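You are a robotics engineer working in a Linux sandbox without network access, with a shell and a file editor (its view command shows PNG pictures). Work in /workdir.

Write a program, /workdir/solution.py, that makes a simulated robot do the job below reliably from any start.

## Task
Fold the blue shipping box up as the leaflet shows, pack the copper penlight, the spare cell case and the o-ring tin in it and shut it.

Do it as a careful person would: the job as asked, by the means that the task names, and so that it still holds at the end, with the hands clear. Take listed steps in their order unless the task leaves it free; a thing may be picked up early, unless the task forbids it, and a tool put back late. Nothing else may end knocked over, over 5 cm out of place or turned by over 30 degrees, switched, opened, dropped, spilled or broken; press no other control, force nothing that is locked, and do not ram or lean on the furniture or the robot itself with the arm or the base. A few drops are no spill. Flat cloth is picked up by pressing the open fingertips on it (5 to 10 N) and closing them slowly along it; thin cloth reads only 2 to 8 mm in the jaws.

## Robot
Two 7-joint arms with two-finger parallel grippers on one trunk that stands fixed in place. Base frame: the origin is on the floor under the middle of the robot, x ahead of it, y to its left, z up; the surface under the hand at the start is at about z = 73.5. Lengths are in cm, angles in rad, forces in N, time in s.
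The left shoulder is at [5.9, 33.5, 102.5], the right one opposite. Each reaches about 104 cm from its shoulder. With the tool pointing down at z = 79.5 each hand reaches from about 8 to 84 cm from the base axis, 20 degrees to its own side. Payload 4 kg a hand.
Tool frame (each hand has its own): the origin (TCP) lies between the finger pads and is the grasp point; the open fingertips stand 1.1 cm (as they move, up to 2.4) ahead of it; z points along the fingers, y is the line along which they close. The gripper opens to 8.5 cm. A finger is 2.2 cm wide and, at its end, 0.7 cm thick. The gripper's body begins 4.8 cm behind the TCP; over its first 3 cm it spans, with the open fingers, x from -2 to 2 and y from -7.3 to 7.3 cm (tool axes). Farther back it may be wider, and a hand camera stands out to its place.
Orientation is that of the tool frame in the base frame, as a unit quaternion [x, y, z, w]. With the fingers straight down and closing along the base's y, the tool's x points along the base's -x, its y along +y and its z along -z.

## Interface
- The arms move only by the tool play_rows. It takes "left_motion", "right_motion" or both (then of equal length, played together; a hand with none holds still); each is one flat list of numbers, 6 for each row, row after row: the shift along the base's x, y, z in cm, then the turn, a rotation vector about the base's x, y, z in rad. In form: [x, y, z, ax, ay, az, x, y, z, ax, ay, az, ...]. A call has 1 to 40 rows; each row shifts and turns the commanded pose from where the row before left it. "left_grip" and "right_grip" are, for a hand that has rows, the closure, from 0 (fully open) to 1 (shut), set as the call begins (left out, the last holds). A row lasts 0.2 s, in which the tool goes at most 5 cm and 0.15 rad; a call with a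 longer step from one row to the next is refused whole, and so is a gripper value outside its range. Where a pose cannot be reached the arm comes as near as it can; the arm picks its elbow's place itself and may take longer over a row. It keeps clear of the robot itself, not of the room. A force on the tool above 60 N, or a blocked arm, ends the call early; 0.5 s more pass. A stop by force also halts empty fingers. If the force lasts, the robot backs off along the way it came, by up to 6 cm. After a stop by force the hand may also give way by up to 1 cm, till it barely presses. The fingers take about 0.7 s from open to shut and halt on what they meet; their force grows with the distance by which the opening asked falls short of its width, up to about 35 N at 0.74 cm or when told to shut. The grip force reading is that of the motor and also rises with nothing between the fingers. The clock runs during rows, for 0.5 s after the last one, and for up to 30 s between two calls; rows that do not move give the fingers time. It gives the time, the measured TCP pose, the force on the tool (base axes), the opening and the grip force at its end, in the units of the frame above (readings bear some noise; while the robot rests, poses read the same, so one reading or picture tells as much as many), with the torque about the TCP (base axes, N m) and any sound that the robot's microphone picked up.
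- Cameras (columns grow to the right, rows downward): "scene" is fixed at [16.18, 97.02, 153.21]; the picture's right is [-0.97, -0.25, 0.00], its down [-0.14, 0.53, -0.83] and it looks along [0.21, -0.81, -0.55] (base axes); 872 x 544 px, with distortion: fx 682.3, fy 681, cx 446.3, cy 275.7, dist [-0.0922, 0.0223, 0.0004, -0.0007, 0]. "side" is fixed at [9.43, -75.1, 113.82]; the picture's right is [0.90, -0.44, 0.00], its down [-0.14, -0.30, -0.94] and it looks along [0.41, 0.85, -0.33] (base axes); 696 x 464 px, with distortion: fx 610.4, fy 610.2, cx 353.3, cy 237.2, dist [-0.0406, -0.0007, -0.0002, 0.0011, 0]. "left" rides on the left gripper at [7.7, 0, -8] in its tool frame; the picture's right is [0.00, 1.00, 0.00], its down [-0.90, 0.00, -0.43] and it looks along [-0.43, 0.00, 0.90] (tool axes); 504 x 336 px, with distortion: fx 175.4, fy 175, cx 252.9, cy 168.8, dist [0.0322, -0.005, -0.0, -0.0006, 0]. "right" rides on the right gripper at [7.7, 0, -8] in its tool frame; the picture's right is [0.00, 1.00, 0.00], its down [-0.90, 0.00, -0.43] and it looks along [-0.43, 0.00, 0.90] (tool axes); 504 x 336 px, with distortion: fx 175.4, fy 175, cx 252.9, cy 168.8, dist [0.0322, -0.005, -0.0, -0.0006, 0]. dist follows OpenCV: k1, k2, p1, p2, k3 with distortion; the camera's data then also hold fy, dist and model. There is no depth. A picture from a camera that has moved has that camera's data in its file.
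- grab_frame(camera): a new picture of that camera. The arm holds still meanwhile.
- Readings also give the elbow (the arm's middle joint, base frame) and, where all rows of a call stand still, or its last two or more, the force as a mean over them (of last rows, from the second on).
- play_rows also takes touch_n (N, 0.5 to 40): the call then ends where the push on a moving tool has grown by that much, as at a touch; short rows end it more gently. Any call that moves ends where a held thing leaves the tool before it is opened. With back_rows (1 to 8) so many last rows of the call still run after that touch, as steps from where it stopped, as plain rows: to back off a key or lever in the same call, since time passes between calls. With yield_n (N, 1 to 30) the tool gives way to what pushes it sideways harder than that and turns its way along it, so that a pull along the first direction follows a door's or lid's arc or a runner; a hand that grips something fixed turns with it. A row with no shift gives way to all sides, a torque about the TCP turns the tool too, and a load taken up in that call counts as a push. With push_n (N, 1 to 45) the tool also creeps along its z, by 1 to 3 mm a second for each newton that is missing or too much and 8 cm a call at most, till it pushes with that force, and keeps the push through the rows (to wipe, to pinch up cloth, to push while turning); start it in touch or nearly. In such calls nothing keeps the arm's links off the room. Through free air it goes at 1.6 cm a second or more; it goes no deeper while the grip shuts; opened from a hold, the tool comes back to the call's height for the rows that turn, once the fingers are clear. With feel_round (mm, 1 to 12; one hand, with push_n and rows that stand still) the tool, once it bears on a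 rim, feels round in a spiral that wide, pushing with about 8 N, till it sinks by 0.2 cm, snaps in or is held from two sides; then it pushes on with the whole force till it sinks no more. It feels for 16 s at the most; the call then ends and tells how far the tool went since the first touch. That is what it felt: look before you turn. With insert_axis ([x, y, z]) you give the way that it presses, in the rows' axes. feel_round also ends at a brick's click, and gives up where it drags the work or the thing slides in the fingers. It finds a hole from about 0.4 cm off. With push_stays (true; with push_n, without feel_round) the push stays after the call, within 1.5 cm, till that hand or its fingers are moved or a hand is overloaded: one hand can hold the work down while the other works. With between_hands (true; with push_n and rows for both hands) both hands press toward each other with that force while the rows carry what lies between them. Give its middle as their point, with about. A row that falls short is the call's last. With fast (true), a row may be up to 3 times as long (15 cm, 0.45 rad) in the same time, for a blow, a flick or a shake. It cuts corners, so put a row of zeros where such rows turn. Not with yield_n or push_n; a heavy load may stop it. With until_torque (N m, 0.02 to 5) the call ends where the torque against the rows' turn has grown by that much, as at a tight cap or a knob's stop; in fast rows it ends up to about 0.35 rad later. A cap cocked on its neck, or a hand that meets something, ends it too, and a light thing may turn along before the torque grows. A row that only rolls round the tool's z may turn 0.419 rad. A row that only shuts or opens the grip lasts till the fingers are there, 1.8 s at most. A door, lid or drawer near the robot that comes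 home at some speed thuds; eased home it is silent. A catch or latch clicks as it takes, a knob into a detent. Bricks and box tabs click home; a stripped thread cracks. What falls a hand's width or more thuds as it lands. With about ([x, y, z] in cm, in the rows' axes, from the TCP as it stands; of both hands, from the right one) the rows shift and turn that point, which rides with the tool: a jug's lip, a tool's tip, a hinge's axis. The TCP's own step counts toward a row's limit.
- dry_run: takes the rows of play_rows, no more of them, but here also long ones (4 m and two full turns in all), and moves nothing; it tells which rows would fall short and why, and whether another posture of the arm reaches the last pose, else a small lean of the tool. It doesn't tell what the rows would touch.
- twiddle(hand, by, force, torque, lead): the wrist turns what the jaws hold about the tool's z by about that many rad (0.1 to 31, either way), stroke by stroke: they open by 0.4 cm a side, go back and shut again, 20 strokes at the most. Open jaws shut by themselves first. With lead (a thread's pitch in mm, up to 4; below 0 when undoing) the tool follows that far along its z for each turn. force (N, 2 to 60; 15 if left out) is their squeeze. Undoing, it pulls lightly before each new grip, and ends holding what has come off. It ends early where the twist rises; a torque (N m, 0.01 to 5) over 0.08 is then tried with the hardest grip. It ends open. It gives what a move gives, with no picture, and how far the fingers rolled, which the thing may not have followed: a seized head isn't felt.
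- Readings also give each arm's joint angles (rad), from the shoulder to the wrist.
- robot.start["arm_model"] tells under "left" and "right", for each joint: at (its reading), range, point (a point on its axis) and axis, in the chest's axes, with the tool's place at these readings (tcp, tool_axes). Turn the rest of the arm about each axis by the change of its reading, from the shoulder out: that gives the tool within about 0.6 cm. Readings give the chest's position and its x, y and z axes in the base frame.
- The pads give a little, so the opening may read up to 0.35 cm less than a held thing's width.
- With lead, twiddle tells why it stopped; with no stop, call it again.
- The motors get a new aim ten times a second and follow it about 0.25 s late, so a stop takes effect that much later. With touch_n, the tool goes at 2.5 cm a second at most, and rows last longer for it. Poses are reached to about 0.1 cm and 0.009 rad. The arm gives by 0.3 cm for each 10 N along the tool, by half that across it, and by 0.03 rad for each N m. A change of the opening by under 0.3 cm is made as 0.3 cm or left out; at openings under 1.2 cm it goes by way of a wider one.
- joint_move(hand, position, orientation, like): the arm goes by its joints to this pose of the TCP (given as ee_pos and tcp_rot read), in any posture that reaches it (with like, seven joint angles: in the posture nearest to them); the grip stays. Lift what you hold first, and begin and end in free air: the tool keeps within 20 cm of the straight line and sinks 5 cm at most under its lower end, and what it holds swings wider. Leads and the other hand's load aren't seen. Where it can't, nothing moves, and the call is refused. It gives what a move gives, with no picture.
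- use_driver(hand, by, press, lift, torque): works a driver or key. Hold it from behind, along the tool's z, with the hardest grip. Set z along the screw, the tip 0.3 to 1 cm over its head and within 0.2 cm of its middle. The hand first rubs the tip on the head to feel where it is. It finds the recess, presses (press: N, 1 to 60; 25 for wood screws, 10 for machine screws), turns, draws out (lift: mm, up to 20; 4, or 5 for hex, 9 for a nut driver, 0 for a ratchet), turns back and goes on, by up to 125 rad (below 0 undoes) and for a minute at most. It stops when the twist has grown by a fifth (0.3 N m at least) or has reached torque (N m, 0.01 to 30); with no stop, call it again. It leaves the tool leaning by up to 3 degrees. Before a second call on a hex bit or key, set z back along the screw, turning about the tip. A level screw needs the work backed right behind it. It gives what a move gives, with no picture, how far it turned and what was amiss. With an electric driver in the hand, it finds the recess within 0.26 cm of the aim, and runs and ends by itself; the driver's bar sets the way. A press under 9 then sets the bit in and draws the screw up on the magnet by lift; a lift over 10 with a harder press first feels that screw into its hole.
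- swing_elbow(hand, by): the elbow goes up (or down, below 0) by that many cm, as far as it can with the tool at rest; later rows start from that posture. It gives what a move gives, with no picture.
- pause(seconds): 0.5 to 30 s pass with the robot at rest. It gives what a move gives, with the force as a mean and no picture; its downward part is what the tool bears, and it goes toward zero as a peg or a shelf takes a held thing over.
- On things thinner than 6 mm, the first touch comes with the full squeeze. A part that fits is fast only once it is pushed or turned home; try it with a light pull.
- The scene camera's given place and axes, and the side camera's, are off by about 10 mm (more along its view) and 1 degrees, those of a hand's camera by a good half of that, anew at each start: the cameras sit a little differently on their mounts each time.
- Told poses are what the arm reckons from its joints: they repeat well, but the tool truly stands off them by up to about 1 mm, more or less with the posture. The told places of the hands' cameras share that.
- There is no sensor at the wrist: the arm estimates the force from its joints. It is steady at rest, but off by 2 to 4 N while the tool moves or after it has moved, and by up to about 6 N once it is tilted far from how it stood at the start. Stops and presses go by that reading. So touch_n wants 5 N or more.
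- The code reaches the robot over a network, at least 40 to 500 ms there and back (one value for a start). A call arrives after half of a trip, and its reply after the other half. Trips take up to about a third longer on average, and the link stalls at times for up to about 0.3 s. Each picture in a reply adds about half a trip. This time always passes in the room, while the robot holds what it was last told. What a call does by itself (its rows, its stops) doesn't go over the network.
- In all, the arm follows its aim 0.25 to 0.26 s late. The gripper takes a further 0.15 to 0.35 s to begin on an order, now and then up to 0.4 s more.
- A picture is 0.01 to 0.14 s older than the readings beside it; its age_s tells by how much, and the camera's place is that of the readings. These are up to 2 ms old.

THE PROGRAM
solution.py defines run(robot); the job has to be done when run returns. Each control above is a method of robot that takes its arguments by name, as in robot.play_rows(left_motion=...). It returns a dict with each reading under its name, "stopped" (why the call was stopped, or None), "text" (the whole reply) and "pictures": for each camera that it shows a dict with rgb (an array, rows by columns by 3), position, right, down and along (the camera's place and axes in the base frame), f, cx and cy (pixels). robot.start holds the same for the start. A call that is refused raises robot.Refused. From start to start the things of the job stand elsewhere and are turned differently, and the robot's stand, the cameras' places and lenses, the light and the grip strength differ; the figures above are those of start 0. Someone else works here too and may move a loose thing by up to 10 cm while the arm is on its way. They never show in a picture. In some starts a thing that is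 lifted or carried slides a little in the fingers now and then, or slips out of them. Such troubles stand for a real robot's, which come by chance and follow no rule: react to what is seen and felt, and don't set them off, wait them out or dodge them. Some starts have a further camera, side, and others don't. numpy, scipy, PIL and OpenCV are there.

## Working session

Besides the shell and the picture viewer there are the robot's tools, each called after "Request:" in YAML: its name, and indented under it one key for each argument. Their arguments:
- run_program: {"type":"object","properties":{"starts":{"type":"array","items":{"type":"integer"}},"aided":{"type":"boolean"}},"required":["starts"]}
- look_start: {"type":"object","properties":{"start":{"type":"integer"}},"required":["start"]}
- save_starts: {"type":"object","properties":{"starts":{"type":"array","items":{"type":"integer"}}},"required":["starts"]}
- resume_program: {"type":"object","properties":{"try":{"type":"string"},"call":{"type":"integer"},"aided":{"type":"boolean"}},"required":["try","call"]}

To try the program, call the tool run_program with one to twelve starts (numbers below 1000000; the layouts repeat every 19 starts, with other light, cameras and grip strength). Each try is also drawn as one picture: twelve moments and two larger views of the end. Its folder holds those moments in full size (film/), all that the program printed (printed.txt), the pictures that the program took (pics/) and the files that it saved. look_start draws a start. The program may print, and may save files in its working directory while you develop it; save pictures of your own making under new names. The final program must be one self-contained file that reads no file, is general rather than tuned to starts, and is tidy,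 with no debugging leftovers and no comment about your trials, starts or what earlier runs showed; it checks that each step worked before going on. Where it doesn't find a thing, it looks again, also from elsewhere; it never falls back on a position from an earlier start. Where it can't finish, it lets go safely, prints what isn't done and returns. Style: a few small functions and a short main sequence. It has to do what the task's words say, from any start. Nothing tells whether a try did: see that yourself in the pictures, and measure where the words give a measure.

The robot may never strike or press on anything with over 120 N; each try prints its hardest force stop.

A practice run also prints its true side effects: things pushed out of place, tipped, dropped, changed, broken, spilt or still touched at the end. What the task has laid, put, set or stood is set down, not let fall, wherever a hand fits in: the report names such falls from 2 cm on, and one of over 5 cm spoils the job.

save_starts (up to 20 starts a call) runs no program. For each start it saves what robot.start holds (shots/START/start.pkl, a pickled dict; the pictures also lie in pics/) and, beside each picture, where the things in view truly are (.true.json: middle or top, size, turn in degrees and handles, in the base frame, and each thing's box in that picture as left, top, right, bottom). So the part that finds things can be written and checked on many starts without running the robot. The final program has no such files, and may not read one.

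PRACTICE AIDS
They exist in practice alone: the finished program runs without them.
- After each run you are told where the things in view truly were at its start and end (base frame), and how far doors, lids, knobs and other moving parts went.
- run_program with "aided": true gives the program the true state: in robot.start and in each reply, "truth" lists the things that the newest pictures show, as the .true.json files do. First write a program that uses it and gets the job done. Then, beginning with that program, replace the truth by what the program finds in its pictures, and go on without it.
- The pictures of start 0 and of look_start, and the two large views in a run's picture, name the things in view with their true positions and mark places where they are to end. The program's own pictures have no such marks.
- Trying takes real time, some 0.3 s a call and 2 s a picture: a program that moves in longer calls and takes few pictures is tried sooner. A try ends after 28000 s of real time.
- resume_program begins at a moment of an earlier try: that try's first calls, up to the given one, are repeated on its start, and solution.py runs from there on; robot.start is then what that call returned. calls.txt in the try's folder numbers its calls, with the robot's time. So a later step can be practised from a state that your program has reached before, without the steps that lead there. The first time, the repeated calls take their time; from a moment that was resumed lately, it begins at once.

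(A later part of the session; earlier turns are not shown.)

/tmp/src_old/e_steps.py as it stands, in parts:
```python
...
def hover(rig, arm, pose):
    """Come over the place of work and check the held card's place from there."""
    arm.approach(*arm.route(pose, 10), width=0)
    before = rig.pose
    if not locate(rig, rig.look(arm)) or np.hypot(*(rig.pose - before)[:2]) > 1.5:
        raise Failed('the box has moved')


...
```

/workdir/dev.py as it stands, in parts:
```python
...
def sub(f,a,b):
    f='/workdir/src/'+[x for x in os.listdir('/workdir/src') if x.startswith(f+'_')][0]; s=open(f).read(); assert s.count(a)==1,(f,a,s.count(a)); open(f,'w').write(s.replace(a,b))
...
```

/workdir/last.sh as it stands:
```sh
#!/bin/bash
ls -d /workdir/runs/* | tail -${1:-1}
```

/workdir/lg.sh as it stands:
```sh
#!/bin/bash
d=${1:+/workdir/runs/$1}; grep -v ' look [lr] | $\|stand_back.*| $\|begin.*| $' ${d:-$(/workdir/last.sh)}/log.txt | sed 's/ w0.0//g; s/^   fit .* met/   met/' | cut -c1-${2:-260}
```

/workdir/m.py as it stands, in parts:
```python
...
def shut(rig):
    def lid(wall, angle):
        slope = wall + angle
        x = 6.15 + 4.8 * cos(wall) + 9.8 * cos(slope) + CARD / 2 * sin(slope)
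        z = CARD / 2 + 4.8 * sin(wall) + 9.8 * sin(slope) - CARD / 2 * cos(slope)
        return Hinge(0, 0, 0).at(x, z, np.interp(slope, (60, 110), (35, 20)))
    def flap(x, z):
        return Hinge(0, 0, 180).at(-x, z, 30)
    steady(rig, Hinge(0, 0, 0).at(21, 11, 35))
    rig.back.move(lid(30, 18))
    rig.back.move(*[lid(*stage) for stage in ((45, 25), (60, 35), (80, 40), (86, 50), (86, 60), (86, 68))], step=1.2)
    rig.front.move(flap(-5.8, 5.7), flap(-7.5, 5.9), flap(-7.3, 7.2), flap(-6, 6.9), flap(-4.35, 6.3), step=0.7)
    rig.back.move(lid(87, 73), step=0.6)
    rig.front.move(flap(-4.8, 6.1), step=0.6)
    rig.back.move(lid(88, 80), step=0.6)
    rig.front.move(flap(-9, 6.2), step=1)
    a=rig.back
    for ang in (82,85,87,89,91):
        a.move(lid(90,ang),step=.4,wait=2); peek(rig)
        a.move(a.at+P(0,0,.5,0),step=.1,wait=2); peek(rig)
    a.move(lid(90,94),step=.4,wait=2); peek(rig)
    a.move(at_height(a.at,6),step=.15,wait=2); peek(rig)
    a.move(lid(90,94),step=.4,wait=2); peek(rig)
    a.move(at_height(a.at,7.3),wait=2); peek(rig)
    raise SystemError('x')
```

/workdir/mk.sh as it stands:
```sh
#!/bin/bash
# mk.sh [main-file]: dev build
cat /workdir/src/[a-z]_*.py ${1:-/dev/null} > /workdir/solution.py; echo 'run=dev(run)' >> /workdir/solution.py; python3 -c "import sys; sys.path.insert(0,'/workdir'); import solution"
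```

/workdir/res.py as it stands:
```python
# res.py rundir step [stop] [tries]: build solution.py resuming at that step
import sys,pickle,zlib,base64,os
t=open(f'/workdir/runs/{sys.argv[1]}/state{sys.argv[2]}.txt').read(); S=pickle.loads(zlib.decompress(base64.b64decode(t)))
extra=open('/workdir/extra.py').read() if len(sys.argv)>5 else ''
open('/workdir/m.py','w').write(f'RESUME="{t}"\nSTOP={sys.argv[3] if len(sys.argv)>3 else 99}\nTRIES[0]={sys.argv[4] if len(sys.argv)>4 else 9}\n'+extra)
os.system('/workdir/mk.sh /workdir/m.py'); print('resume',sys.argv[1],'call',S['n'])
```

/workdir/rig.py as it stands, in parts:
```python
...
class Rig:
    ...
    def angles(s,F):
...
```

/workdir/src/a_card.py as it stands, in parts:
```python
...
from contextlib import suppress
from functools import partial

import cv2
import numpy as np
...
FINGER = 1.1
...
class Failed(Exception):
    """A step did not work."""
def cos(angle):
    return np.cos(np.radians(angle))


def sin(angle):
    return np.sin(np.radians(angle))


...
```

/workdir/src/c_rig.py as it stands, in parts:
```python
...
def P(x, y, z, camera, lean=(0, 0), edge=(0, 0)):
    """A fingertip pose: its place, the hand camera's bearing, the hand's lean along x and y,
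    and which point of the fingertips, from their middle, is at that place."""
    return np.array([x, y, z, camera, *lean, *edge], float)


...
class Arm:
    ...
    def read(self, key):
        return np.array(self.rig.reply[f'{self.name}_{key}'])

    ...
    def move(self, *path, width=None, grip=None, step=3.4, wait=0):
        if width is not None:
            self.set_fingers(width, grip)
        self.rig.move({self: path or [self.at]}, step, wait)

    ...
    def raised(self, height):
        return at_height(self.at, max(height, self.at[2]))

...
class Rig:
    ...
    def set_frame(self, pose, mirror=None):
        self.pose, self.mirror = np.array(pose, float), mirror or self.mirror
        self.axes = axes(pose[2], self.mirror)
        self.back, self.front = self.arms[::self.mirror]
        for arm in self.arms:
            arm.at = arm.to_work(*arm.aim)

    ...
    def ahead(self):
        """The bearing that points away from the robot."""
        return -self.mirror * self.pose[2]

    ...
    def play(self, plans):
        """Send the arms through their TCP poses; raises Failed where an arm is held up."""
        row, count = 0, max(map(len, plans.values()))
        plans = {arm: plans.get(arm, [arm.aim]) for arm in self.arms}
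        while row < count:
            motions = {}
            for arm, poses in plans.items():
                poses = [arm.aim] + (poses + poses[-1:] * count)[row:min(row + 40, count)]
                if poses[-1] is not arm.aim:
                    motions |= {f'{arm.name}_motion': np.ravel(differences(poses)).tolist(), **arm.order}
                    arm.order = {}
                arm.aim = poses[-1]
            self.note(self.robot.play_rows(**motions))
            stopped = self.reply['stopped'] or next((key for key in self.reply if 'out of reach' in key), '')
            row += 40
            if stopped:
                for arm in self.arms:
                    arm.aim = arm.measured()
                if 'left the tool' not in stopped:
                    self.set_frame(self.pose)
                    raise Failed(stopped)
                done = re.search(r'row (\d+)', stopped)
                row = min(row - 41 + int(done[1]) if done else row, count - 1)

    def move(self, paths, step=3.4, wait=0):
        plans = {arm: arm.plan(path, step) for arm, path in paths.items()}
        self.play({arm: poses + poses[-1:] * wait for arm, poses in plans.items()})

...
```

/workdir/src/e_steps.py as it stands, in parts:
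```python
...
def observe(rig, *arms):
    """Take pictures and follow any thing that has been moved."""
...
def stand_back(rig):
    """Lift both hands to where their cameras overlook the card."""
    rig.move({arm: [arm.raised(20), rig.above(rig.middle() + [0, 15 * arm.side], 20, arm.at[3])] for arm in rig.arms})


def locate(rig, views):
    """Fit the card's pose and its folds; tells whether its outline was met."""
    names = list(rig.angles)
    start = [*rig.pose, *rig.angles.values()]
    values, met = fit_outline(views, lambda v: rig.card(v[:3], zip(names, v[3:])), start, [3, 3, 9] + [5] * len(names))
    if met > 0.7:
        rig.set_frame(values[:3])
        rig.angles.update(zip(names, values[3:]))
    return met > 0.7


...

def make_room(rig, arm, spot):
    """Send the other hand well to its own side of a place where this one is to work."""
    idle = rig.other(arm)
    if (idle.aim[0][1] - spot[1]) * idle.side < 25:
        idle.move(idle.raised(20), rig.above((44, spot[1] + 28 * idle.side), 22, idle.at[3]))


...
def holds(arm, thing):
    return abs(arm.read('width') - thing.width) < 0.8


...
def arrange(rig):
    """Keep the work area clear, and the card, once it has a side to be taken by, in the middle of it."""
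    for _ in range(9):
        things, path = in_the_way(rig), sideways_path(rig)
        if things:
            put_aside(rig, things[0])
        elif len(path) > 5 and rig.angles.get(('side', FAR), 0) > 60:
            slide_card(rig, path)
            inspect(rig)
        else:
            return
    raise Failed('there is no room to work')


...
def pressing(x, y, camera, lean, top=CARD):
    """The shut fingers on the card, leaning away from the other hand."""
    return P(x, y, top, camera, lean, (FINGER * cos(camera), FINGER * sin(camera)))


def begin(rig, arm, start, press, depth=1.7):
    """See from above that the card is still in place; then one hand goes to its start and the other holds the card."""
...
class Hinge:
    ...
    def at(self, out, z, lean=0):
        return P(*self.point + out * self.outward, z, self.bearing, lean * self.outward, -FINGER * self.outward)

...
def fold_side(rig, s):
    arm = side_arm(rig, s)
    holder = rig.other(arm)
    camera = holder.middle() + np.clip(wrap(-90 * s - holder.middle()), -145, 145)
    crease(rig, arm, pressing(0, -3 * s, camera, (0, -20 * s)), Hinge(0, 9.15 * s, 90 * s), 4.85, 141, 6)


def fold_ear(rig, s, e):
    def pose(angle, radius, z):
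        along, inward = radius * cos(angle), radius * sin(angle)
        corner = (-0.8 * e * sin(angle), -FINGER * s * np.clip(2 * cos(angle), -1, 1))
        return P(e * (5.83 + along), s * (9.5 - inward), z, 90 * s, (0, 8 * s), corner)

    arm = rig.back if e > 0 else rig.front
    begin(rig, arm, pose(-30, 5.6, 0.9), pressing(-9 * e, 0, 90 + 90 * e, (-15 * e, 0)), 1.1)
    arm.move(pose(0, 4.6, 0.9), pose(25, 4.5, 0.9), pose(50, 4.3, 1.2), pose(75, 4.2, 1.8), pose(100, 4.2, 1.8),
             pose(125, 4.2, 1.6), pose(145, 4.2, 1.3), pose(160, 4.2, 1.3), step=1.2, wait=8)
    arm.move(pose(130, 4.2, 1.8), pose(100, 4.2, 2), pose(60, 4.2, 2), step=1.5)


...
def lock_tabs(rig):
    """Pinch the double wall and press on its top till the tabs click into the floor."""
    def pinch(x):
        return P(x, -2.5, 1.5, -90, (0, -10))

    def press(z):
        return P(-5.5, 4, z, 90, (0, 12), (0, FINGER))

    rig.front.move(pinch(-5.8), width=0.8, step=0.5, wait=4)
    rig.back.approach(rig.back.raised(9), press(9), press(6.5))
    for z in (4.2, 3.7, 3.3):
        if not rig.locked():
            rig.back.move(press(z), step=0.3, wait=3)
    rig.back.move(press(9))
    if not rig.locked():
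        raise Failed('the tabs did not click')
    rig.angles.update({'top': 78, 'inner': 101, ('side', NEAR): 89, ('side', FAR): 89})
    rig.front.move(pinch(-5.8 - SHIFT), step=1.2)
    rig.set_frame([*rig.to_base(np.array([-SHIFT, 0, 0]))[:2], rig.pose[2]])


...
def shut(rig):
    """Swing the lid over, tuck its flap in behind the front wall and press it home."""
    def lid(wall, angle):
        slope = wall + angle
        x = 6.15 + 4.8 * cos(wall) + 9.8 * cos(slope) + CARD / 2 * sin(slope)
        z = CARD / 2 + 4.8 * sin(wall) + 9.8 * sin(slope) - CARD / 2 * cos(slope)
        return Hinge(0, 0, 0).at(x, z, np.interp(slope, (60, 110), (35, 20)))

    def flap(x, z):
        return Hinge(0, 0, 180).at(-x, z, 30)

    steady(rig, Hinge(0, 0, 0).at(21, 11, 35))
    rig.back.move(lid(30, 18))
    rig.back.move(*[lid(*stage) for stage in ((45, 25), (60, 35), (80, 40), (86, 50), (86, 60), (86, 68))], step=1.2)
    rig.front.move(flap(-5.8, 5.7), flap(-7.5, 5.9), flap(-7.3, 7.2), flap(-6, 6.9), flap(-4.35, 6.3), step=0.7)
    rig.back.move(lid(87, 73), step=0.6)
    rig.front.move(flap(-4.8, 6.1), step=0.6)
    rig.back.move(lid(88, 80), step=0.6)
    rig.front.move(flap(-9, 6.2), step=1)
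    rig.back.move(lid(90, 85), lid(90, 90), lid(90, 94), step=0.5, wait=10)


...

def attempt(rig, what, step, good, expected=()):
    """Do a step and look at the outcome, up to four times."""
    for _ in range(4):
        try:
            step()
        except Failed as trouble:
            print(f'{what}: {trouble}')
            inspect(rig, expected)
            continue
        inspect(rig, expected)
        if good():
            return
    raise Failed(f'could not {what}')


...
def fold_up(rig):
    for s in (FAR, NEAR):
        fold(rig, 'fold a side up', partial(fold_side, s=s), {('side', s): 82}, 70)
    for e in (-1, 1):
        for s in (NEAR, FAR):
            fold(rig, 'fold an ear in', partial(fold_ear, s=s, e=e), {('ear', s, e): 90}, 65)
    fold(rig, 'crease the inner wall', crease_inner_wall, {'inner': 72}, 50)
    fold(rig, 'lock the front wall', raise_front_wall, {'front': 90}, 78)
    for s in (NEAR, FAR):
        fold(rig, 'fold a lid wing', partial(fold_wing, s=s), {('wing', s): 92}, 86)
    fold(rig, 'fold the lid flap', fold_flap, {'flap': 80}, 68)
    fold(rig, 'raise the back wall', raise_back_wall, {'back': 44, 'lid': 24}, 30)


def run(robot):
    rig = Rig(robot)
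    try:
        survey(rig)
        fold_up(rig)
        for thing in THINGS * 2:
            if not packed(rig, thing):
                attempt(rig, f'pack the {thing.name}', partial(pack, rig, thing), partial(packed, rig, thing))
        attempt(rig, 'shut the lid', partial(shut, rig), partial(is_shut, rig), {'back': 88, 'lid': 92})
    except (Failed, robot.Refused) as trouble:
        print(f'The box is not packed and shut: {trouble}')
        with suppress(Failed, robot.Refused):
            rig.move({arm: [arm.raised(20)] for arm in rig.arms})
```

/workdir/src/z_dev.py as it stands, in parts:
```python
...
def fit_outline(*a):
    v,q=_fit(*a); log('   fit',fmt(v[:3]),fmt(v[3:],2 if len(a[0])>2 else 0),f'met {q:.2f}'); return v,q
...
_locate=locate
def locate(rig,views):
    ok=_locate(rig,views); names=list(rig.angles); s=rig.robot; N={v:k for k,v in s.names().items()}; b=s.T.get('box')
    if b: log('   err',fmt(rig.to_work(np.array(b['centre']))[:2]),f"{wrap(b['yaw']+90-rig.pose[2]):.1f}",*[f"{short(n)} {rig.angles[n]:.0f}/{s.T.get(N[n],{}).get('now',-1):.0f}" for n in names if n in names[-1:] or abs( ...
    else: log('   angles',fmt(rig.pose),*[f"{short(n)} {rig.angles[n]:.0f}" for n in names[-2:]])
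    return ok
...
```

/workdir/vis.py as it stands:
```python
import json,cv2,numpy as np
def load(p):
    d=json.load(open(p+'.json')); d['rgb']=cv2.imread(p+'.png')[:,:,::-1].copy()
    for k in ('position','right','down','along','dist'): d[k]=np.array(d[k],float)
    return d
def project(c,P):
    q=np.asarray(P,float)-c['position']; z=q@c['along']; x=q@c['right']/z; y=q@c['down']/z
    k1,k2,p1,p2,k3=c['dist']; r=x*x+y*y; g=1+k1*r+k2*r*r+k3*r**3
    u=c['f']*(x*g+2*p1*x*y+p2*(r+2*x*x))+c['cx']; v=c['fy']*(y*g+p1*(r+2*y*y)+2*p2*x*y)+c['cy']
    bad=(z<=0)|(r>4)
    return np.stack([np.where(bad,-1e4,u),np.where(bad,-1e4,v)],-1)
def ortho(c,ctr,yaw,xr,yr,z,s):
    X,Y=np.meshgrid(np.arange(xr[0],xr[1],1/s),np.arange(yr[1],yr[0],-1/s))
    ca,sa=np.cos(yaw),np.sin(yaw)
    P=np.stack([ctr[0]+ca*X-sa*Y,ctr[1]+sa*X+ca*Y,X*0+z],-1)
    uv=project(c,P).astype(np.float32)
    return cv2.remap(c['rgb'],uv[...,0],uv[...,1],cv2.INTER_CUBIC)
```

Request:
resume_program:
  try: "052_start29"
  call: 274
  aided: true

```text
start 29: the program ran to its end; ended at 749 s after 27 calls; force stops 0; side effects: none; picture: runs/055_start29/film.png
truly, at the start (base frame, cm): blue shipping box middle [54.1, -3.6, 73.6], turned -117.0 degrees; copper penlight middle [71.9, 15.4, 74.5], turned 86.0 degrees; blue shipping box inside top [54.3, -3.6, 73.8], turned -117.0 degrees; spare cell case middle [59.8, -27.7, 74.4], turned 5.0 degrees; o-ring tin middle [44.6, -29.4, 74.4], turned 175.0 degrees; blue shipping box right back ear middle [56.4, -17.7, 73.6], turned to 0.0 degrees (shut 90.0, open 0.0); blue shipping box right side middle [48.8, -13.8, 73.6], turned to 0.0 degrees (shut 90.0, open 0.0); blue shipping box left front ear middle [51.7, 10.7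, 73.6], turned to -0.0 degrees (shut 90.0, open 0.0); blue shipping box inner wall middle [41.7, 2.9, 73.6], turned to -0.0 degrees (shut 90.0, open 0.0); blue shipping box wall top middle [44.1, 1.6, 73.6], turned to -0.0 degrees (shut 90.0, open 0.0); blue shipping box right lid wing middle [64.3, -20.6, 73.6], turned to 0.0 degrees (shut 90.0, open 0.0); blue shipping box front wall middle [46.5, 0.4, 73.6], turned to -0.0 degrees (shut 90.0, open 0.0); blue shipping box right front ear middle [41.0, -9.8, 73.6], turned to -0.0 degrees (shut 90.0, open 0.0); ribbed parts rest middle [55.0, -41.5, 74.1], turned -90.0 degrees; blue shipping box left side middle [59.4, 6.7, 73.6], turned to 0.0 degrees (shut 90.0, open 0.0); blue shipping box back wall middle [61.7, -7.5, 73.6], turned to -0.0 degrees (shut 90.0, open 0.0)
truly, at the end (base frame, cm): blue shipping box middle [49.8, 5.1, 73.6], turned -179.0 degrees; copper penlight middle [48.5, 1.2, 74.8], turned -83.0 degrees; blue shipping box inside top [49.8, 4.9, 73.8], turned -179.0 degrees; spare cell case middle [46.6, 6.1, 74.7], turned -89.0 degrees; o-ring tin middle [55.1, 5.5, 74.7], turned 104.0 degrees; blue shipping box lid middle [49.9, 4.3, 78.3], turned to 93.8 degrees (shut 90.0, open 0.0); blue shipping box wall top middle [49.7, 10.9, 78.5], turned to 78.3 degrees (shut 90.0, open 0.0); blue shipping box lid flap middle [49.7, 10.1, 76.2], turned to 85.9 degrees (shut 90.0, open 0.0); blue shipping box front wall middle [49.7, 11.2, 76.1], turned to 89.5 degrees (shut 90.0, open 0.0); blue shipping box inner wall middle [49.7, 10.5, 76.2], turned to 100.6 degrees (shut 90.0, open 0.0); blue shipping box back wall middle [50.0, -1.2, 76.1], turned to 87.4 degrees (shut 90.0, open 0.0); blue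 shipping box left lid wing middle [58.5, 4.7, 76.6], turned to 90.2 degrees (shut 90.0, open 0.0); blue shipping box right lid wing middle [41.1, 4.4, 76.6], turned to 89.7 degrees (shut 90.0, open 0.0); blue shipping box left side middle [59.0, 5.2, 76.1], turned to 89.8 degrees (shut 90.0, open 0.0); blue shipping box right side middle [40.7, 4.9, 76.1], turned to 89.8 degrees (shut 90.0, open 0.0); blue shipping box left back ear middle [56.4, -0.7, 76.1], turned to 89.4 degrees (shut 90.0, open 0.0)
truly, parts that move: blue shipping box right back ear turns from 90 (shut) to 0 (open) degrees: 0 at the start, 0 to 90 on the way, 90 at the end; blue shipping box right side turns from 90 (shut) to 0 (open) degrees: 0 at the start, 0 to 89.8 on the way, 89.8 at the end; blue shipping box left front ear turns from 90 (shut) to 0 (open) degrees: -0 at the start, -0 to 89.6 on the way, 89.6 at the end; blue shipping box inner wall turns from 90 (shut) to 0 (open) degrees: -0 at the start, -0 to 100.6 on the way, 100.6 at the end; blue shipping box wall top turns from 90 (shut) to 0 (open) degrees: -0 at the start, -0 to 78.4 on the way, 78.3 at the end; blue shipping box right lid wing turns from 90 (shut) to 0 (open) degrees: 0 at the start, 0 to 89.8 on the way, 89.7 at the end; blue shipping box front wall turns from 90 (shut) to 0 (open) degrees: -0 at the start, -0 to 90.5 on the way, 89.5 at the end; blue shipping box right front ear turns from 90 (shut) to 0 (open) degrees: -0 at the start, -0 to -0 on the way, -0 at the end
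```

```bash
cd /workdir; ./lg.sh "" 170 | tail -30 | sed 's/|.*//; s/^\[[0-9]*\] [0-9]*s shut//' | paste - - 
```

```text
 f:-9.03,-0.06,6.29 F 0,-1,2 e26 	 b:-3.53,0.01,6.48 F 3,2,1 e15 
       back wall=90.5 lid=84.6 lid flap=94.7	 b:-3.53,-0.02,6.93 F 2,3,-1 e15 
       back wall=87.9 lid=84.1 lid flap=93.5	 b:-3.62,-0.03,5.98 F 1,2,3 e15 
       back wall=87.8 lid=91.1 lid flap=88.6	 b:-3.53,0.01,6.36 F 1,2,0 e15 
       back wall=87.1 lid=89.2 lid flap=89.7	 b:-3.62,0.01,5.61 F -1,1,3 e15 
       back wall=87.8 lid=93.7 lid flap=86.1	 b:-3.59,-0.04,5.98 F 1,2,0 e15 
       back wall=87.4 lid=92.6 lid flap=87.0	 b:-3.68,-0.06,5.39 F 0,1,5 e15 
       back wall=88.6 lid=94.8 lid flap=85.1	 b:-3.60,0.03,5.72 F 1,1,0 e15 
       back wall=87.4 lid=93.6 lid flap=86.1	 b:-3.66,0.01,5.34 F 2,4,9 e15 
       back wall=88.2 lid=95.2 lid flap=84.6	 b:-3.67,0.00,5.36 F 1,2,3 e15 
       back wall=88.2 lid=95.2 lid flap=84.6	 b:-3.87,0.02,5.36 F 2,6,17 e15 
       back wall=90.4 lid=93.0 lid flap=87.3	 b:-3.62,-0.00,5.81 F -0,1,-1 e15 
       back wall=87.5 lid=94.6 lid flap=85.2	 b:-3.86,-0.01,5.34 F 2,5,17 e15 
       back wall=90.5 lid=92.9 lid flap=87.4	 b:-3.64,0.02,7.12 F 1,0,0 e15 
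       back wall=87.4 lid=93.8 lid flap=85.9	END x
```

```bash
cd /workdir && python3 - <<'E'
from dev import *
sub('e',"4.85, 141, 6)","4.85, 147, 15)")
sub('e',"{('side', s): 82}, 70)","{('side', s): 85}, 76)")
sub('e','''    def pose(angle, radius, z):
        along, inward = radius * cos(angle), radius * sin(angle)
        corner = (-0.8 * e * sin(angle), -FINGER * s * np.clip(2 * cos(angle), -1, 1))
        return P(e * (5.83 + along), s * (9.5 - inward), z, 90 * s, (0, 8 * s), corner)

    arm = rig.back if e > 0 else rig.front
    begin(rig, arm, pose(-30, 5.6, 0.9), pressing(-9 * e, 0, 90 + 90 * e, (-15 * e, 0)), 1.1)
    arm.move(pose(0, 4.6, 0.9), pose(25, 4.5, 0.9), pose(50, 4.3, 1.2), pose(75, 4.2, 1.8), pose(100, 4.2, 1.8),
             pose(125, 4.2, 1.6), pose(145, 4.2, 1.3), pose(160, 4.2, 1.3), step=1.2, wait=8)
    arm.move(pose(130, 4.2, 1.8), pose(100, 4.2, 2), pose(60, 4.2, 2), step=1.5)
''','''    """Sweep the ear round with the fingertip low and level, which keeps its side wall upright."""
    def pose(angle):
        behind, radius = np.array([e * sin(angle), s * cos(angle)]), np.interp(angle, (-30, 0, 60), (5.6, 4.6, 4.2))
        return P(e * (5.83 + radius * cos(angle)), s * (9.4 - radius * sin(angle)), 1.1, 90 * s,
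                 6 * behind, -np.clip(behind * [0.8, 2 * FINGER], -FINGER, FINGER))

    arm = rig.back if e > 0 else rig.front
    begin(rig, arm, pose(-30), pressing(-9 * e, 0, 90 + 90 * e, (-15 * e, 0)), 1.1)
    arm.move(*map(pose, np.linspace(0, 155, 8)), step=1.2, wait=8)
    arm.move(pose(130), pose(100), pose(60), step=1.5)
''')
sub('e',"for z in (4.2, 3.7, 3.3):","for z in (4.0, 3.2, 2.7, 2.2):")
sub('e',"    rig.back.move(press(9))\n","    rig.back.move(press(7), press(10) + P(4, 3, 0, 0))\n")
sub('e',"lid(90, 94), step=0.5, wait=10)\n","lid(90, 94), step=0.5, wait=75)\n    rig.back.move(rig.back.raised(6.5), step=0.12)\n")
E
python3 res.py 052_start34 1 8 1
```

```text
resume 052_start34 call 14
```

Request:
resume_program:
  try: "052_start34"
  call: 12
  aided: true

```text
start 34: the program ran to its end; ended at 103 s after 38 calls; force stops 0; side effects: none; picture: runs/056_start34/film.png
truly, at the start (base frame, cm): blue shipping box middle [48.5, 2.0, 73.6], turned 18.0 degrees; copper penlight middle [65.0, 16.0, 74.5], turned -124.0 degrees; blue shipping box inside top [48.5, 2.2, 73.8], turned 18.0 degrees; spare cell case middle [66.4, -12.3, 74.4], turned -20.0 degrees; o-ring tin middle [67.8, 3.1, 74.4], turned 121.0 degrees; blue shipping box inner wall middle [52.9, -11.3, 73.6], turned to -0.0 degrees (shut 90.0, open 0.0); blue shipping box wall top middle [52.1, -8.7, 73.6], turned to -0.0 degrees (shut 90.0, open 0.0); blue shipping box front wall middle [51.2, -6.1, 73.6], turned to -0.0 degrees (shut 90.0, open 0.0); blue shipping box left front ear middle [40.3, -9.9, 73.6], turned to -0.0 degrees (shut 90.0, open 0.0); blue shipping box right lid wing middle [53.2, 21.3, 73.6], turned to 0.0 degrees (shut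 90.0, open 0.0); pack cell middle [42.6, 35.8, 77.1], turned -90.0 degrees; blue shipping box lid middle [43.3, 17.8, 73.6], turned to -0.0 degrees (shut 90.0, open 0.0); yellow fuse middle [55.5, 34.5, 75.6], turned -90.0 degrees; blue shipping box lid flap middle [41.0, 25.0, 73.6], turned to 0.0 degrees (shut 90.0, open 0.0); blue shipping box right back ear middle [56.8, 13.7, 73.6], turned to 0.0 degrees (shut 90.0, open 0.0); pack cell middle [38.4, 35.8, 77.1], turned -90.0 degrees
truly, at the end (base frame, cm): blue shipping box middle [47.1, 1.5, 73.6], turned 17.0 degrees; copper penlight middle [65.0, 16.0, 74.5], turned -124.0 degrees; blue shipping box inside top [47.0, 1.7, 73.8], turned 17.0 degrees; spare cell case middle [69.5, -20.3, 74.4], turned -21.0 degrees; o-ring tin middle [69.6, -9.4, 74.4], turned 122.0 degrees; blue shipping box right side middle [56.2, 4.3, 76.0], turned to 81.3 degrees (shut 90.0, open 0.0); blue shipping box right back ear middle [53.7, 12.5, 76.0], turned to -0.3 degrees (shut 90.0, open 0.0); blue shipping box right front ear middle [58.8, -4.1, 76.0], turned to -0.3 degrees (shut 90.0, open 0.0); blue shipping box front wall middle [49.6, -6.7, 73.6], turned to -0.0 degrees (shut 90.0, open 0.0); blue shipping box back wall middle [44.6, 9.7, 73.7], turned to 0.0 degrees (shut 90.0, open 0.0); blue shipping box left side middle [36.0, -1.8, 73.7], turned to 0.1 degrees (shut 90.0, open 0.0); blue shipping box wall top middle [50.4, -9.3, 73.6], turned to 0.0 degrees (shut 90.0, open 0.0); blue shipping box left front ear middle [38.6, -10.2, 73.7], turned to 0.0 degrees (shut 90.0, open 0.0); blue shipping box left back ear middle [33.6, 6.3, 73.7], turned to 0.1 degrees (shut 90.0, open 0.0); blue shipping box inner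 wall middle [51.2, -11.9, 73.7], turned to -0.0 degrees (shut 90.0, open 0.0); blue shipping box right lid wing middle [52.2, 20.7, 73.7], turned to 0.0 degrees (shut 90.0, open 0.0)
truly, parts that move: blue shipping box inner wall turns from 90 (shut) to 0 (open) degrees: -0 at the start, -0 to -0 on the way, -0 at the end; blue shipping box wall top turns from 90 (shut) to 0 (open) degrees: -0 at the start, -0 to -0 on the way, 0 at the end; blue shipping box front wall turns from 90 (shut) to 0 (open) degrees: -0 at the start, -0 to -0 on the way, -0 at the end; blue shipping box left front ear turns from 90 (shut) to 0 (open) degrees: -0 at the start, -0 to -0 on the way, 0 at the end; blue shipping box right lid wing turns from 90 (shut) to 0 (open) degrees: 0 at the start, 0 to 0 on the way, 0 at the end; blue shipping box lid turns from 90 (shut) to 0 (open) degrees: -0 at the start, -0 to -0 on the way, -0 at the end; blue shipping box lid flap turns from 90 (shut) to 0 (open) degrees: 0 at the start, 0 to 0 on the way, 0 at the end; blue shipping box right back ear turns from 90 (shut) to 0 (open) degrees: 0 at the start, -8.9 to 0.1 on the way, -0.3 at the end
```

```bash
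cd /workdir; ./lg.sh "" 170 | grep -v 'pick_up\|set_down\|carry\|  met\|slide_card' | sed 's/ e[0-9]* / /; s/(oth [-0-9,]*) //'
```

```text
== step 1 call 14 fold a side up
[15] 31s make_room b:14.43,0.11,22.01 F -3,-1,-1 w8.5 | box -0.2,0.1 -0
   find spare cell case 66.37,-12.20,68.20 true [66.4, -12.3, 74.4] 70.0 0
[26] 51s let_go f:-27.83,-12.95,0.52 F 0,0,-0 w4.9 | 
[27] 52s let_go f:-27.79,-12.90,12.11 F -1,-2,-2 w4.9 | 
   find spare cell case 69.52,-20.26,68.20 true [69.5, -20.3, 74.4] 69.0 0
[29] 54s make_room b:29.23,-4.66,21.97 F -2,1,-0 w8.5 | 
   find o-ring tin 67.88,3.25,45.00 true [67.8, 3.1, 74.4] 211.0 0
[41] 79s let_go f:-17.61,-16.25,0.53 F -1,0,-1 w5.8 | 
[42] 80s let_go f:-17.59,-16.21,12.01 F -1,-2,-1 w5.8 | 
   find o-ring tin 69.73,-9.33,26.57 true [69.6, -9.4, 74.4] 212.0 0
[48] 90s lift_edge b:-0.01,-13.93,0.07 F -2,-13,-2 | 
[49] 92s lift_edge b:0.01,-11.79,4.06 F -1,-11,1 | fS=58
[50] 101s crease b:0.04,-6.43,2.63 F -0,-7,4 | fS=139 fEf=-9 fEb=-9
PRINT The box is not packed and shut: give rows for one hand, or as many for the one as for the other
[51] 103s run b:0.00,-6.15,20.03 F -1,-1,-2 f:-0.21,3.19,20.03 F 0,-0,-2 e7 | box -0.2,1.6 -1 fS=81 fEf=-0 fEb=-0
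```

```bash
cd /workdir && python3 - <<'E'
from dev import *
sub('c',"row, count = 0, max(map(len, plans.values()))\n","row, count, moving = 0, max(map(len, plans.values())), list(plans)\n")
sub('c',"if poses[-1] is not arm.aim:","if arm in moving or poses[-1] is not arm.aim:")
E
python3 res.py 052_start34 1 8 1
```

```text
resume 052_start34 call 14
```

Request:
resume_program:
  try: "052_start34"
  call: 14
  aided: true

```text
start 34: the program ran to its end; ended at 429 s after 154 calls; force stops 0; side effects: none; picture: runs/057_start34/film.png
truly, at the start (base frame, cm): blue shipping box middle [48.5, 2.0, 73.6], turned 18.0 degrees; copper penlight middle [65.0, 16.0, 74.5], turned -124.0 degrees; blue shipping box inside top [48.5, 2.2, 73.8], turned 18.0 degrees; spare cell case middle [66.4, -12.3, 74.4], turned -20.0 degrees; o-ring tin middle [67.8, 3.1, 74.4], turned 121.0 degrees; blue shipping box inner wall middle [52.9, -11.3, 73.6], turned to -0.0 degrees (shut 90.0, open 0.0); blue shipping box wall top middle [52.1, -8.7, 73.6], turned to -0.0 degrees (shut 90.0, open 0.0); blue shipping box front wall middle [51.2, -6.1, 73.6], turned to -0.0 degrees (shut 90.0, open 0.0); blue shipping box left front ear middle [40.3, -9.9, 73.6], turned to -0.0 degrees (shut 90.0, open 0.0); blue shipping box right lid wing middle [53.2, 21.3, 73.6], turned to 0.0 degrees (shut 90.0, open 0.0); pack cell middle [42.6, 35.8, 77.1], turned -90.0 degrees; blue shipping box lid middle [43.3, 17.8, 73.6], turned to -0.0 degrees (shut 90.0, open 0.0); yellow fuse middle [55.5, 34.5, 75.6], turned -90.0 degrees; blue shipping box lid flap middle [41.0, 25.0, 73.6], turned to 0.0 degrees (shut 90.0, open 0.0); blue shipping box right back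 ear middle [56.8, 13.7, 73.6], turned to 0.0 degrees (shut 90.0, open 0.0); pack cell middle [38.4, 35.8, 77.1], turned -90.0 degrees
truly, at the end (base frame, cm): blue shipping box middle [45.3, -10.6, 73.7], turned 0.0 degrees; copper penlight middle [65.0, 16.0, 74.5], turned -124.0 degrees; blue shipping box inside top [45.3, -10.4, 73.8], turned 0.0 degrees; spare cell case middle [69.4, -20.3, 74.4], turned -21.0 degrees; o-ring tin middle [69.5, -9.4, 74.4], turned 118.0 degrees; blue shipping box wall top middle [45.3, -16.5, 78.5], turned to 78.9 degrees (shut 90.0, open 0.0); blue shipping box inner wall middle [45.3, -16.1, 76.2], turned to 100.1 degrees (shut 90.0, open 0.0); blue shipping box front wall middle [45.3, -16.8, 76.1], turned to 89.5 degrees (shut 90.0, open 0.0); blue shipping box right front ear middle [51.6, -16.5, 76.1], turned to 89.6 degrees (shut 90.0, open 0.0); blue shipping box left front ear middle [39.1, -16.4, 76.1], turned to 89.6 degrees (shut 90.0, open 0.0); blue shipping box lid flap middle [45.4, 13.6, 73.6], turned to -0.0 degrees (shut 90.0, open 0.0); blue shipping box right side middle [54.5, -10.6, 76.1], turned to 89.1 degrees (shut 90.0, open 0.0); blue shipping box left side middle [36.1, -10.6, 76.1], turned to 89.1 degrees (shut 90.0, open 0.0); blue shipping box right back ear middle [51.8, -4.6, 76.1], turned to 86.0 degrees (shut 90.0, open 0.0); blue shipping box left back ear middle [38.8, -4.6, 76.1], turned to 86.1 degrees (shut 90.0, open 0.0); blue shipping box lid middle [45.4, 6.0, 73.7], turned to 0.0 degrees (shut 90.0, open 0.0)
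truly, parts that move: blue shipping box inner wall turns from 90 (shut) to 0 (open) degrees: -0 at the start, -0 to 134.2 on the way, 100.1 at the end; blue shipping box wall top turns from 90 (shut) to 0 (open) degrees: -0 at the start, -0 to 80.4 on the way, 78.9 at the end; blue shipping box front wall turns from 90 (shut) to 0 (open) degrees: -0 at the start, -0.1 to 92.7 on the way, 89.5 at the end; blue shipping box left front ear turns from 90 (shut) to 0 (open) degrees: -0 at the start, -12.7 to 158.4 on the way, 89.6 at the end; blue shipping box right lid wing turns from 90 (shut) to 0 (open) degrees: 0 at the start, 0 to 0 on the way, 0 at the end; blue shipping box lid turns from 90 (shut) to 0 (open) degrees: -0 at the start, -0.2 to 0.2 on the way, 0 at the end; blue shipping box lid flap turns from 90 (shut) to 0 (open) degrees: 0 at the start, 0 to 0 on the way, -0 at the end; blue shipping box right back ear turns from 90 (shut) to 0 (open) degrees: 0 at the start, -8.3 to 157.8 on the way, 86 at the end
```

```bash
cd /workdir; ./lg.sh "" 170 | grep -v 'pick_up\|set_down\|carry\|  met\|slide_card\|let_go\|find \|make_room' | sed 's/ e[0-9]* / /; s/(oth [-0-9,]*) //'
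```

```text
== step 1 call 14 fold a side up
[48] 88s lift_edge b:-0.04,-13.93,0.07 F -5,-14,-3 | 
[49] 91s lift_edge b:0.01,-11.82,4.03 F -1,-11,2 | fS=57
[50] 100s crease b:0.03,-6.49,2.61 F -0,-8,3 | fS=138 fEf=-8 fEb=-8
[51] 108s crease b:0.04,-6.48,2.61 F -0,-8,3 | 
[52] 109s crease b:0.04,-6.48,2.61 F -0,-8,3 | 
[53] 111s crease b:0.04,-12.94,4.87 F -0,0,-3 | fS=82 fEf=-1 fEb=-1
   err -0.14,0.05 -0.2 fS 84/82
== step 2 call 56 fold a side up
   err -0.23,0.12 -0.2 fS 84/82
[70] 146s begin b:19.84,0.14,20.22 F -1,0,-1 w4.5 | box -0.2,0.1 -0
[76] 165s lift_edge b:-0.07,13.93,-0.04 F 2,12,6 | 
[77] 168s lift_edge b:-0.08,11.37,3.51 F -2,4,1 | nS=63
[78] 177s crease b:-0.05,6.28,2.55 F -0,5,6 | nS=141 nEf=-13 nEb=-13
[79] 185s crease b:-0.05,6.28,2.55 F -0,5,6 | 
[80] 186s crease b:-0.05,6.28,2.55 F -0,5,6 | 
[81] 188s crease b:0.01,12.95,4.81 F -1,-2,-2 | nS=84 nEf=-0 nEb=-0
   err -0.16,0.04 -0.1 nS 85/84
== step 3 call 84 fold an ear in
[91] 230s fold_ear f:-2.04,7.57,1.11 F 0,-1,-2 | nS=79 nEf=158
[92] 232s fold_ear f:-7.99,5.74,1.05 F -0,0,-2 | nEf=87
   err -0.18,-0.01 -0.0 nEf 85/87
== step 4 call 95 fold an ear in
[101] 257s fold_ear f:-2.04,-7.62,1.18 F -1,0,-2 | fS=78 fEf=159
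[102] 259s fold_ear f:-7.83,-5.77,1.21 F -1,-1,-3 | fEf=87
   err -0.17,0.06 -0.2 fEf 85/87
== step 5 call 105 fold an ear in
[112] 294s fold_ear b:2.04,7.60,1.14 F -1,-2,-1 | nEb=158
[113] 296s fold_ear b:7.98,5.73,1.14 F 0,-3,-2 | nEb=86
   err -0.19,0.13 -0.0 nEb 86/86
== step 6 call 116 fold an ear in
[122] 322s fold_ear b:2.01,-7.59,1.12 F 0,1,-2 | fEb=158
[123] 324s fold_ear b:7.95,-5.71,1.16 F -2,-1,-1 | fEb=86
   err -0.17,0.10 -0.0 fEb 87/86
== step 7 call 126 crease the inner wall
[132] 342s lift_edge f:-16.35,-0.03,-0.01 F -15,-0,2 | 
[133] 345s lift_edge f:-13.61,-0.01,4.27 F -8,1,7 | TOP=12 IW=55
[134] 352s crease f:-8.64,-0.06,3.61 F -7,1,3 | IW=122
[135] 354s crease f:-15.37,0.02,5.41 F 1,-1,-1 | TOP=2 IW=70
   err -0.19,0.04 0.1 IW 73/70
== step 8 call 138 lock the front wall
[144] 382s raise_front_wall f:-12.06,0.02,0.22 F -3,0,-1 | IW=88
[145] 384s lift_edge f:-11.88,0.06,-0.02 F -26,1,6 | IW=92
[146] 387s lift_edge f:-8.44,0.08,3.63 F -4,-1,-2 | box 0.0,-0.1 0 FW=66 IW=71
[147] 389s raise_front_wall f:-15.21,0.01,10.03 F -1,-1,-1 | FW=37
[148] 393s raise_front_wall f:-12.05,-2.50,1.98 F -1,-0,-1 w1.5 | 
[149] 396s raise_front_wall f:-7.40,-2.54,4.06 F -4,-1,0 w1.5 | FW=91 nEf=92 fEf=92
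[150] 398s raise_front_wall f:-7.40,-2.41,3.90 F -4,-2,-2 w3.2 | FW=93 nEf=104 fEf=103
[151] 399s raise_front_wall f:-6.93,-2.42,3.94 F -2,1,-1 w4.4 | FW=81 IW=80 nEf=87 fEf=87
[152] 401s raise_front_wall f:-6.68,-2.54,2.63 F -1,-1,4 w4.4 | TOP=5 IW=97
[153] 403s raise_front_wall f:-6.46,-2.56,2.09 F -2,0,9 w4.1 | FW=84 IW=109 nS=84 fS=84
[154] 404s raise_front_wall f:-6.37,-2.56,1.69 F 2,0,4 w3.2 | FW=88 TOP=8 IW=127 nS=87 nEf=89 fS=87 fEf=89
[155] 406s raise_front_wall f:-6.36,-2.60,2.05 F 1,-1,-2 w2.3 !! stopped: stopped in row 3 (right hand): the held thing left the tool; the commanded pose is now the m
[156] 407s raise_front_wall b:4.30,0.95,0.20 F 8,3,31 f:-6.37,-2.60,2.06 F 2,-0,4 w2.3 e32 | 
[157] 408s raise_front_wall f:-6.26,-2.62,2.29 F -0,-0,7 w1.8 | TOP=26 IW=131
[158] 410s lock_tabs f:-5.77,-2.64,2.16 F -3,1,12 w1.3 | box -0.2,-0.1 0 TOP=46 IW=126
[159] 413s lock_tabs b:-5.51,3.95,6.40 F -0,-1,-2 | TOP=55 IW=122
[160] 416s lock_tabs b:-5.63,4.02,5.27 F 4,2,20 | box -0.2,-0.1 0 tilt1 TOP=63 IW=116
[161] 418s lock_tabs b:-5.56,3.96,4.96 F 8,5,28 !! heard: click, click | box -0.2,-0.1 0 tilt2 TOP=80 IW=100
[162] 420s lock_tabs b:-1.61,7.06,10.02 F -1,-3,-1 | box -0.1,0.0 0
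[163] 422s lock_tabs f:-10.67,-2.59,1.61 F 1,-1,1 w1.0 | box -4.9,0.0 0
   err -0.13,0.14 -0.1 nEf 81/90 fEf 81/90 FW 88/90
END stop
```

```bash
cd /workdir && python3 - <<'E'
from dev import *
sub('e',"4.85, 147, 15)","4.85, 150, 12)")
sub('a',"from functools import partial\n","from functools import partial\nfrom itertools import product\n")
s=open('src/e_steps.py').read()
a=s.index('def locate('); b=s.index('def make_room(')
s=s[:a]+'''def locate(rig, views, folds):
    """Fit the card's pose and the angles of some folds; tells whether its outline was met."""
    names = list(rig.angles)
    start = [*rig.pose, *rig.angles.values()]
    values, met = fit_outline(views, lambda v: rig.card(v[:3], zip(names, v[3:])), start, [3, 3, 9] + [5] * len(names))
    if met > 0.7:
        rig.set_frame(values[:3])
        rig.angles.update((name, angle) for name, angle in zip(names, values[3:]) if name in folds)
    return met > 0.7


def inspect(rig, expected):
    """Stand back and measure the card, trying all angles for the folds that were expected to change."""
    def match(**trial):
        card = rig.card(**trial)
        return sum(view.match(card) for view in views)

    def merit(angles):
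        return match(changes=zip(expected, angles)) - np.abs(np.subtract(angles, [*expected.values()])).sum() / 3

    for again in range(3):
        stand_back(rig)
        if again or 'lid' in expected:
            rig.hover({arm: P(*arm.at[:3], rig.ahead()) for arm in rig.arms}, 23 + 3 * again)
        views = observe(rig)
        rig.angles.update(zip(expected, max(product(*(range(0, top + 21, 6) for top in expected.values())), key=merit)))
        if locate(rig, views, expected):
            return
        rig.angles.update(expected)
        rig.set_frame(fmin(lambda pose: -match(pose=pose), rig.pose, xtol=0.2, ftol=50, disp=False,
                           initial_simplex=rig.pose + np.eye(4, 3) * [5, 5, 15]))
    raise Failed('the box does not look as it should')


'''+s[b:]
open('src/e_steps.py','w').write(s)
sub('e',"            inspect(rig)\n","            inspect(rig, {})\n")
sub('e',"def attempt(rig, what, step, good, expected=()):","def attempt(rig, what, step, good, expected):")
sub('e',"partial(packed, rig, thing))","partial(packed, rig, thing), {})")
sub('e','''    rig.back.move(lid(30, 18))
    rig.back.move(*[lid(*stage) for stage in ((45, 25), (60, 35), (80, 40), (86, 50), (86, 60), (86, 68))], step=1.2)
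''','''    rest = np.array([rig.angles['back'], rig.angles['lid']])
    rig.back.move(lid(*rest - [15, 7]))
    stages = np.maximum(rest, [(45, 25), (60, 35), (80, 40), (86, 50), (86, 60), (86, 68)])
    rig.back.move(*[lid(*stage) for stage in stages], step=1.2)
''')
sub('z',"def locate(rig,views):\n    ok=_locate(rig,views)","def locate(rig,views,folds):\n    ok=_locate(rig,views,folds)")
sub('z',"if n in names[-1:] or","if n in folds or")
E
echo 'TRIES[0]=3' > m.py; ./mk.sh m.py
```

```text
(no output)
```

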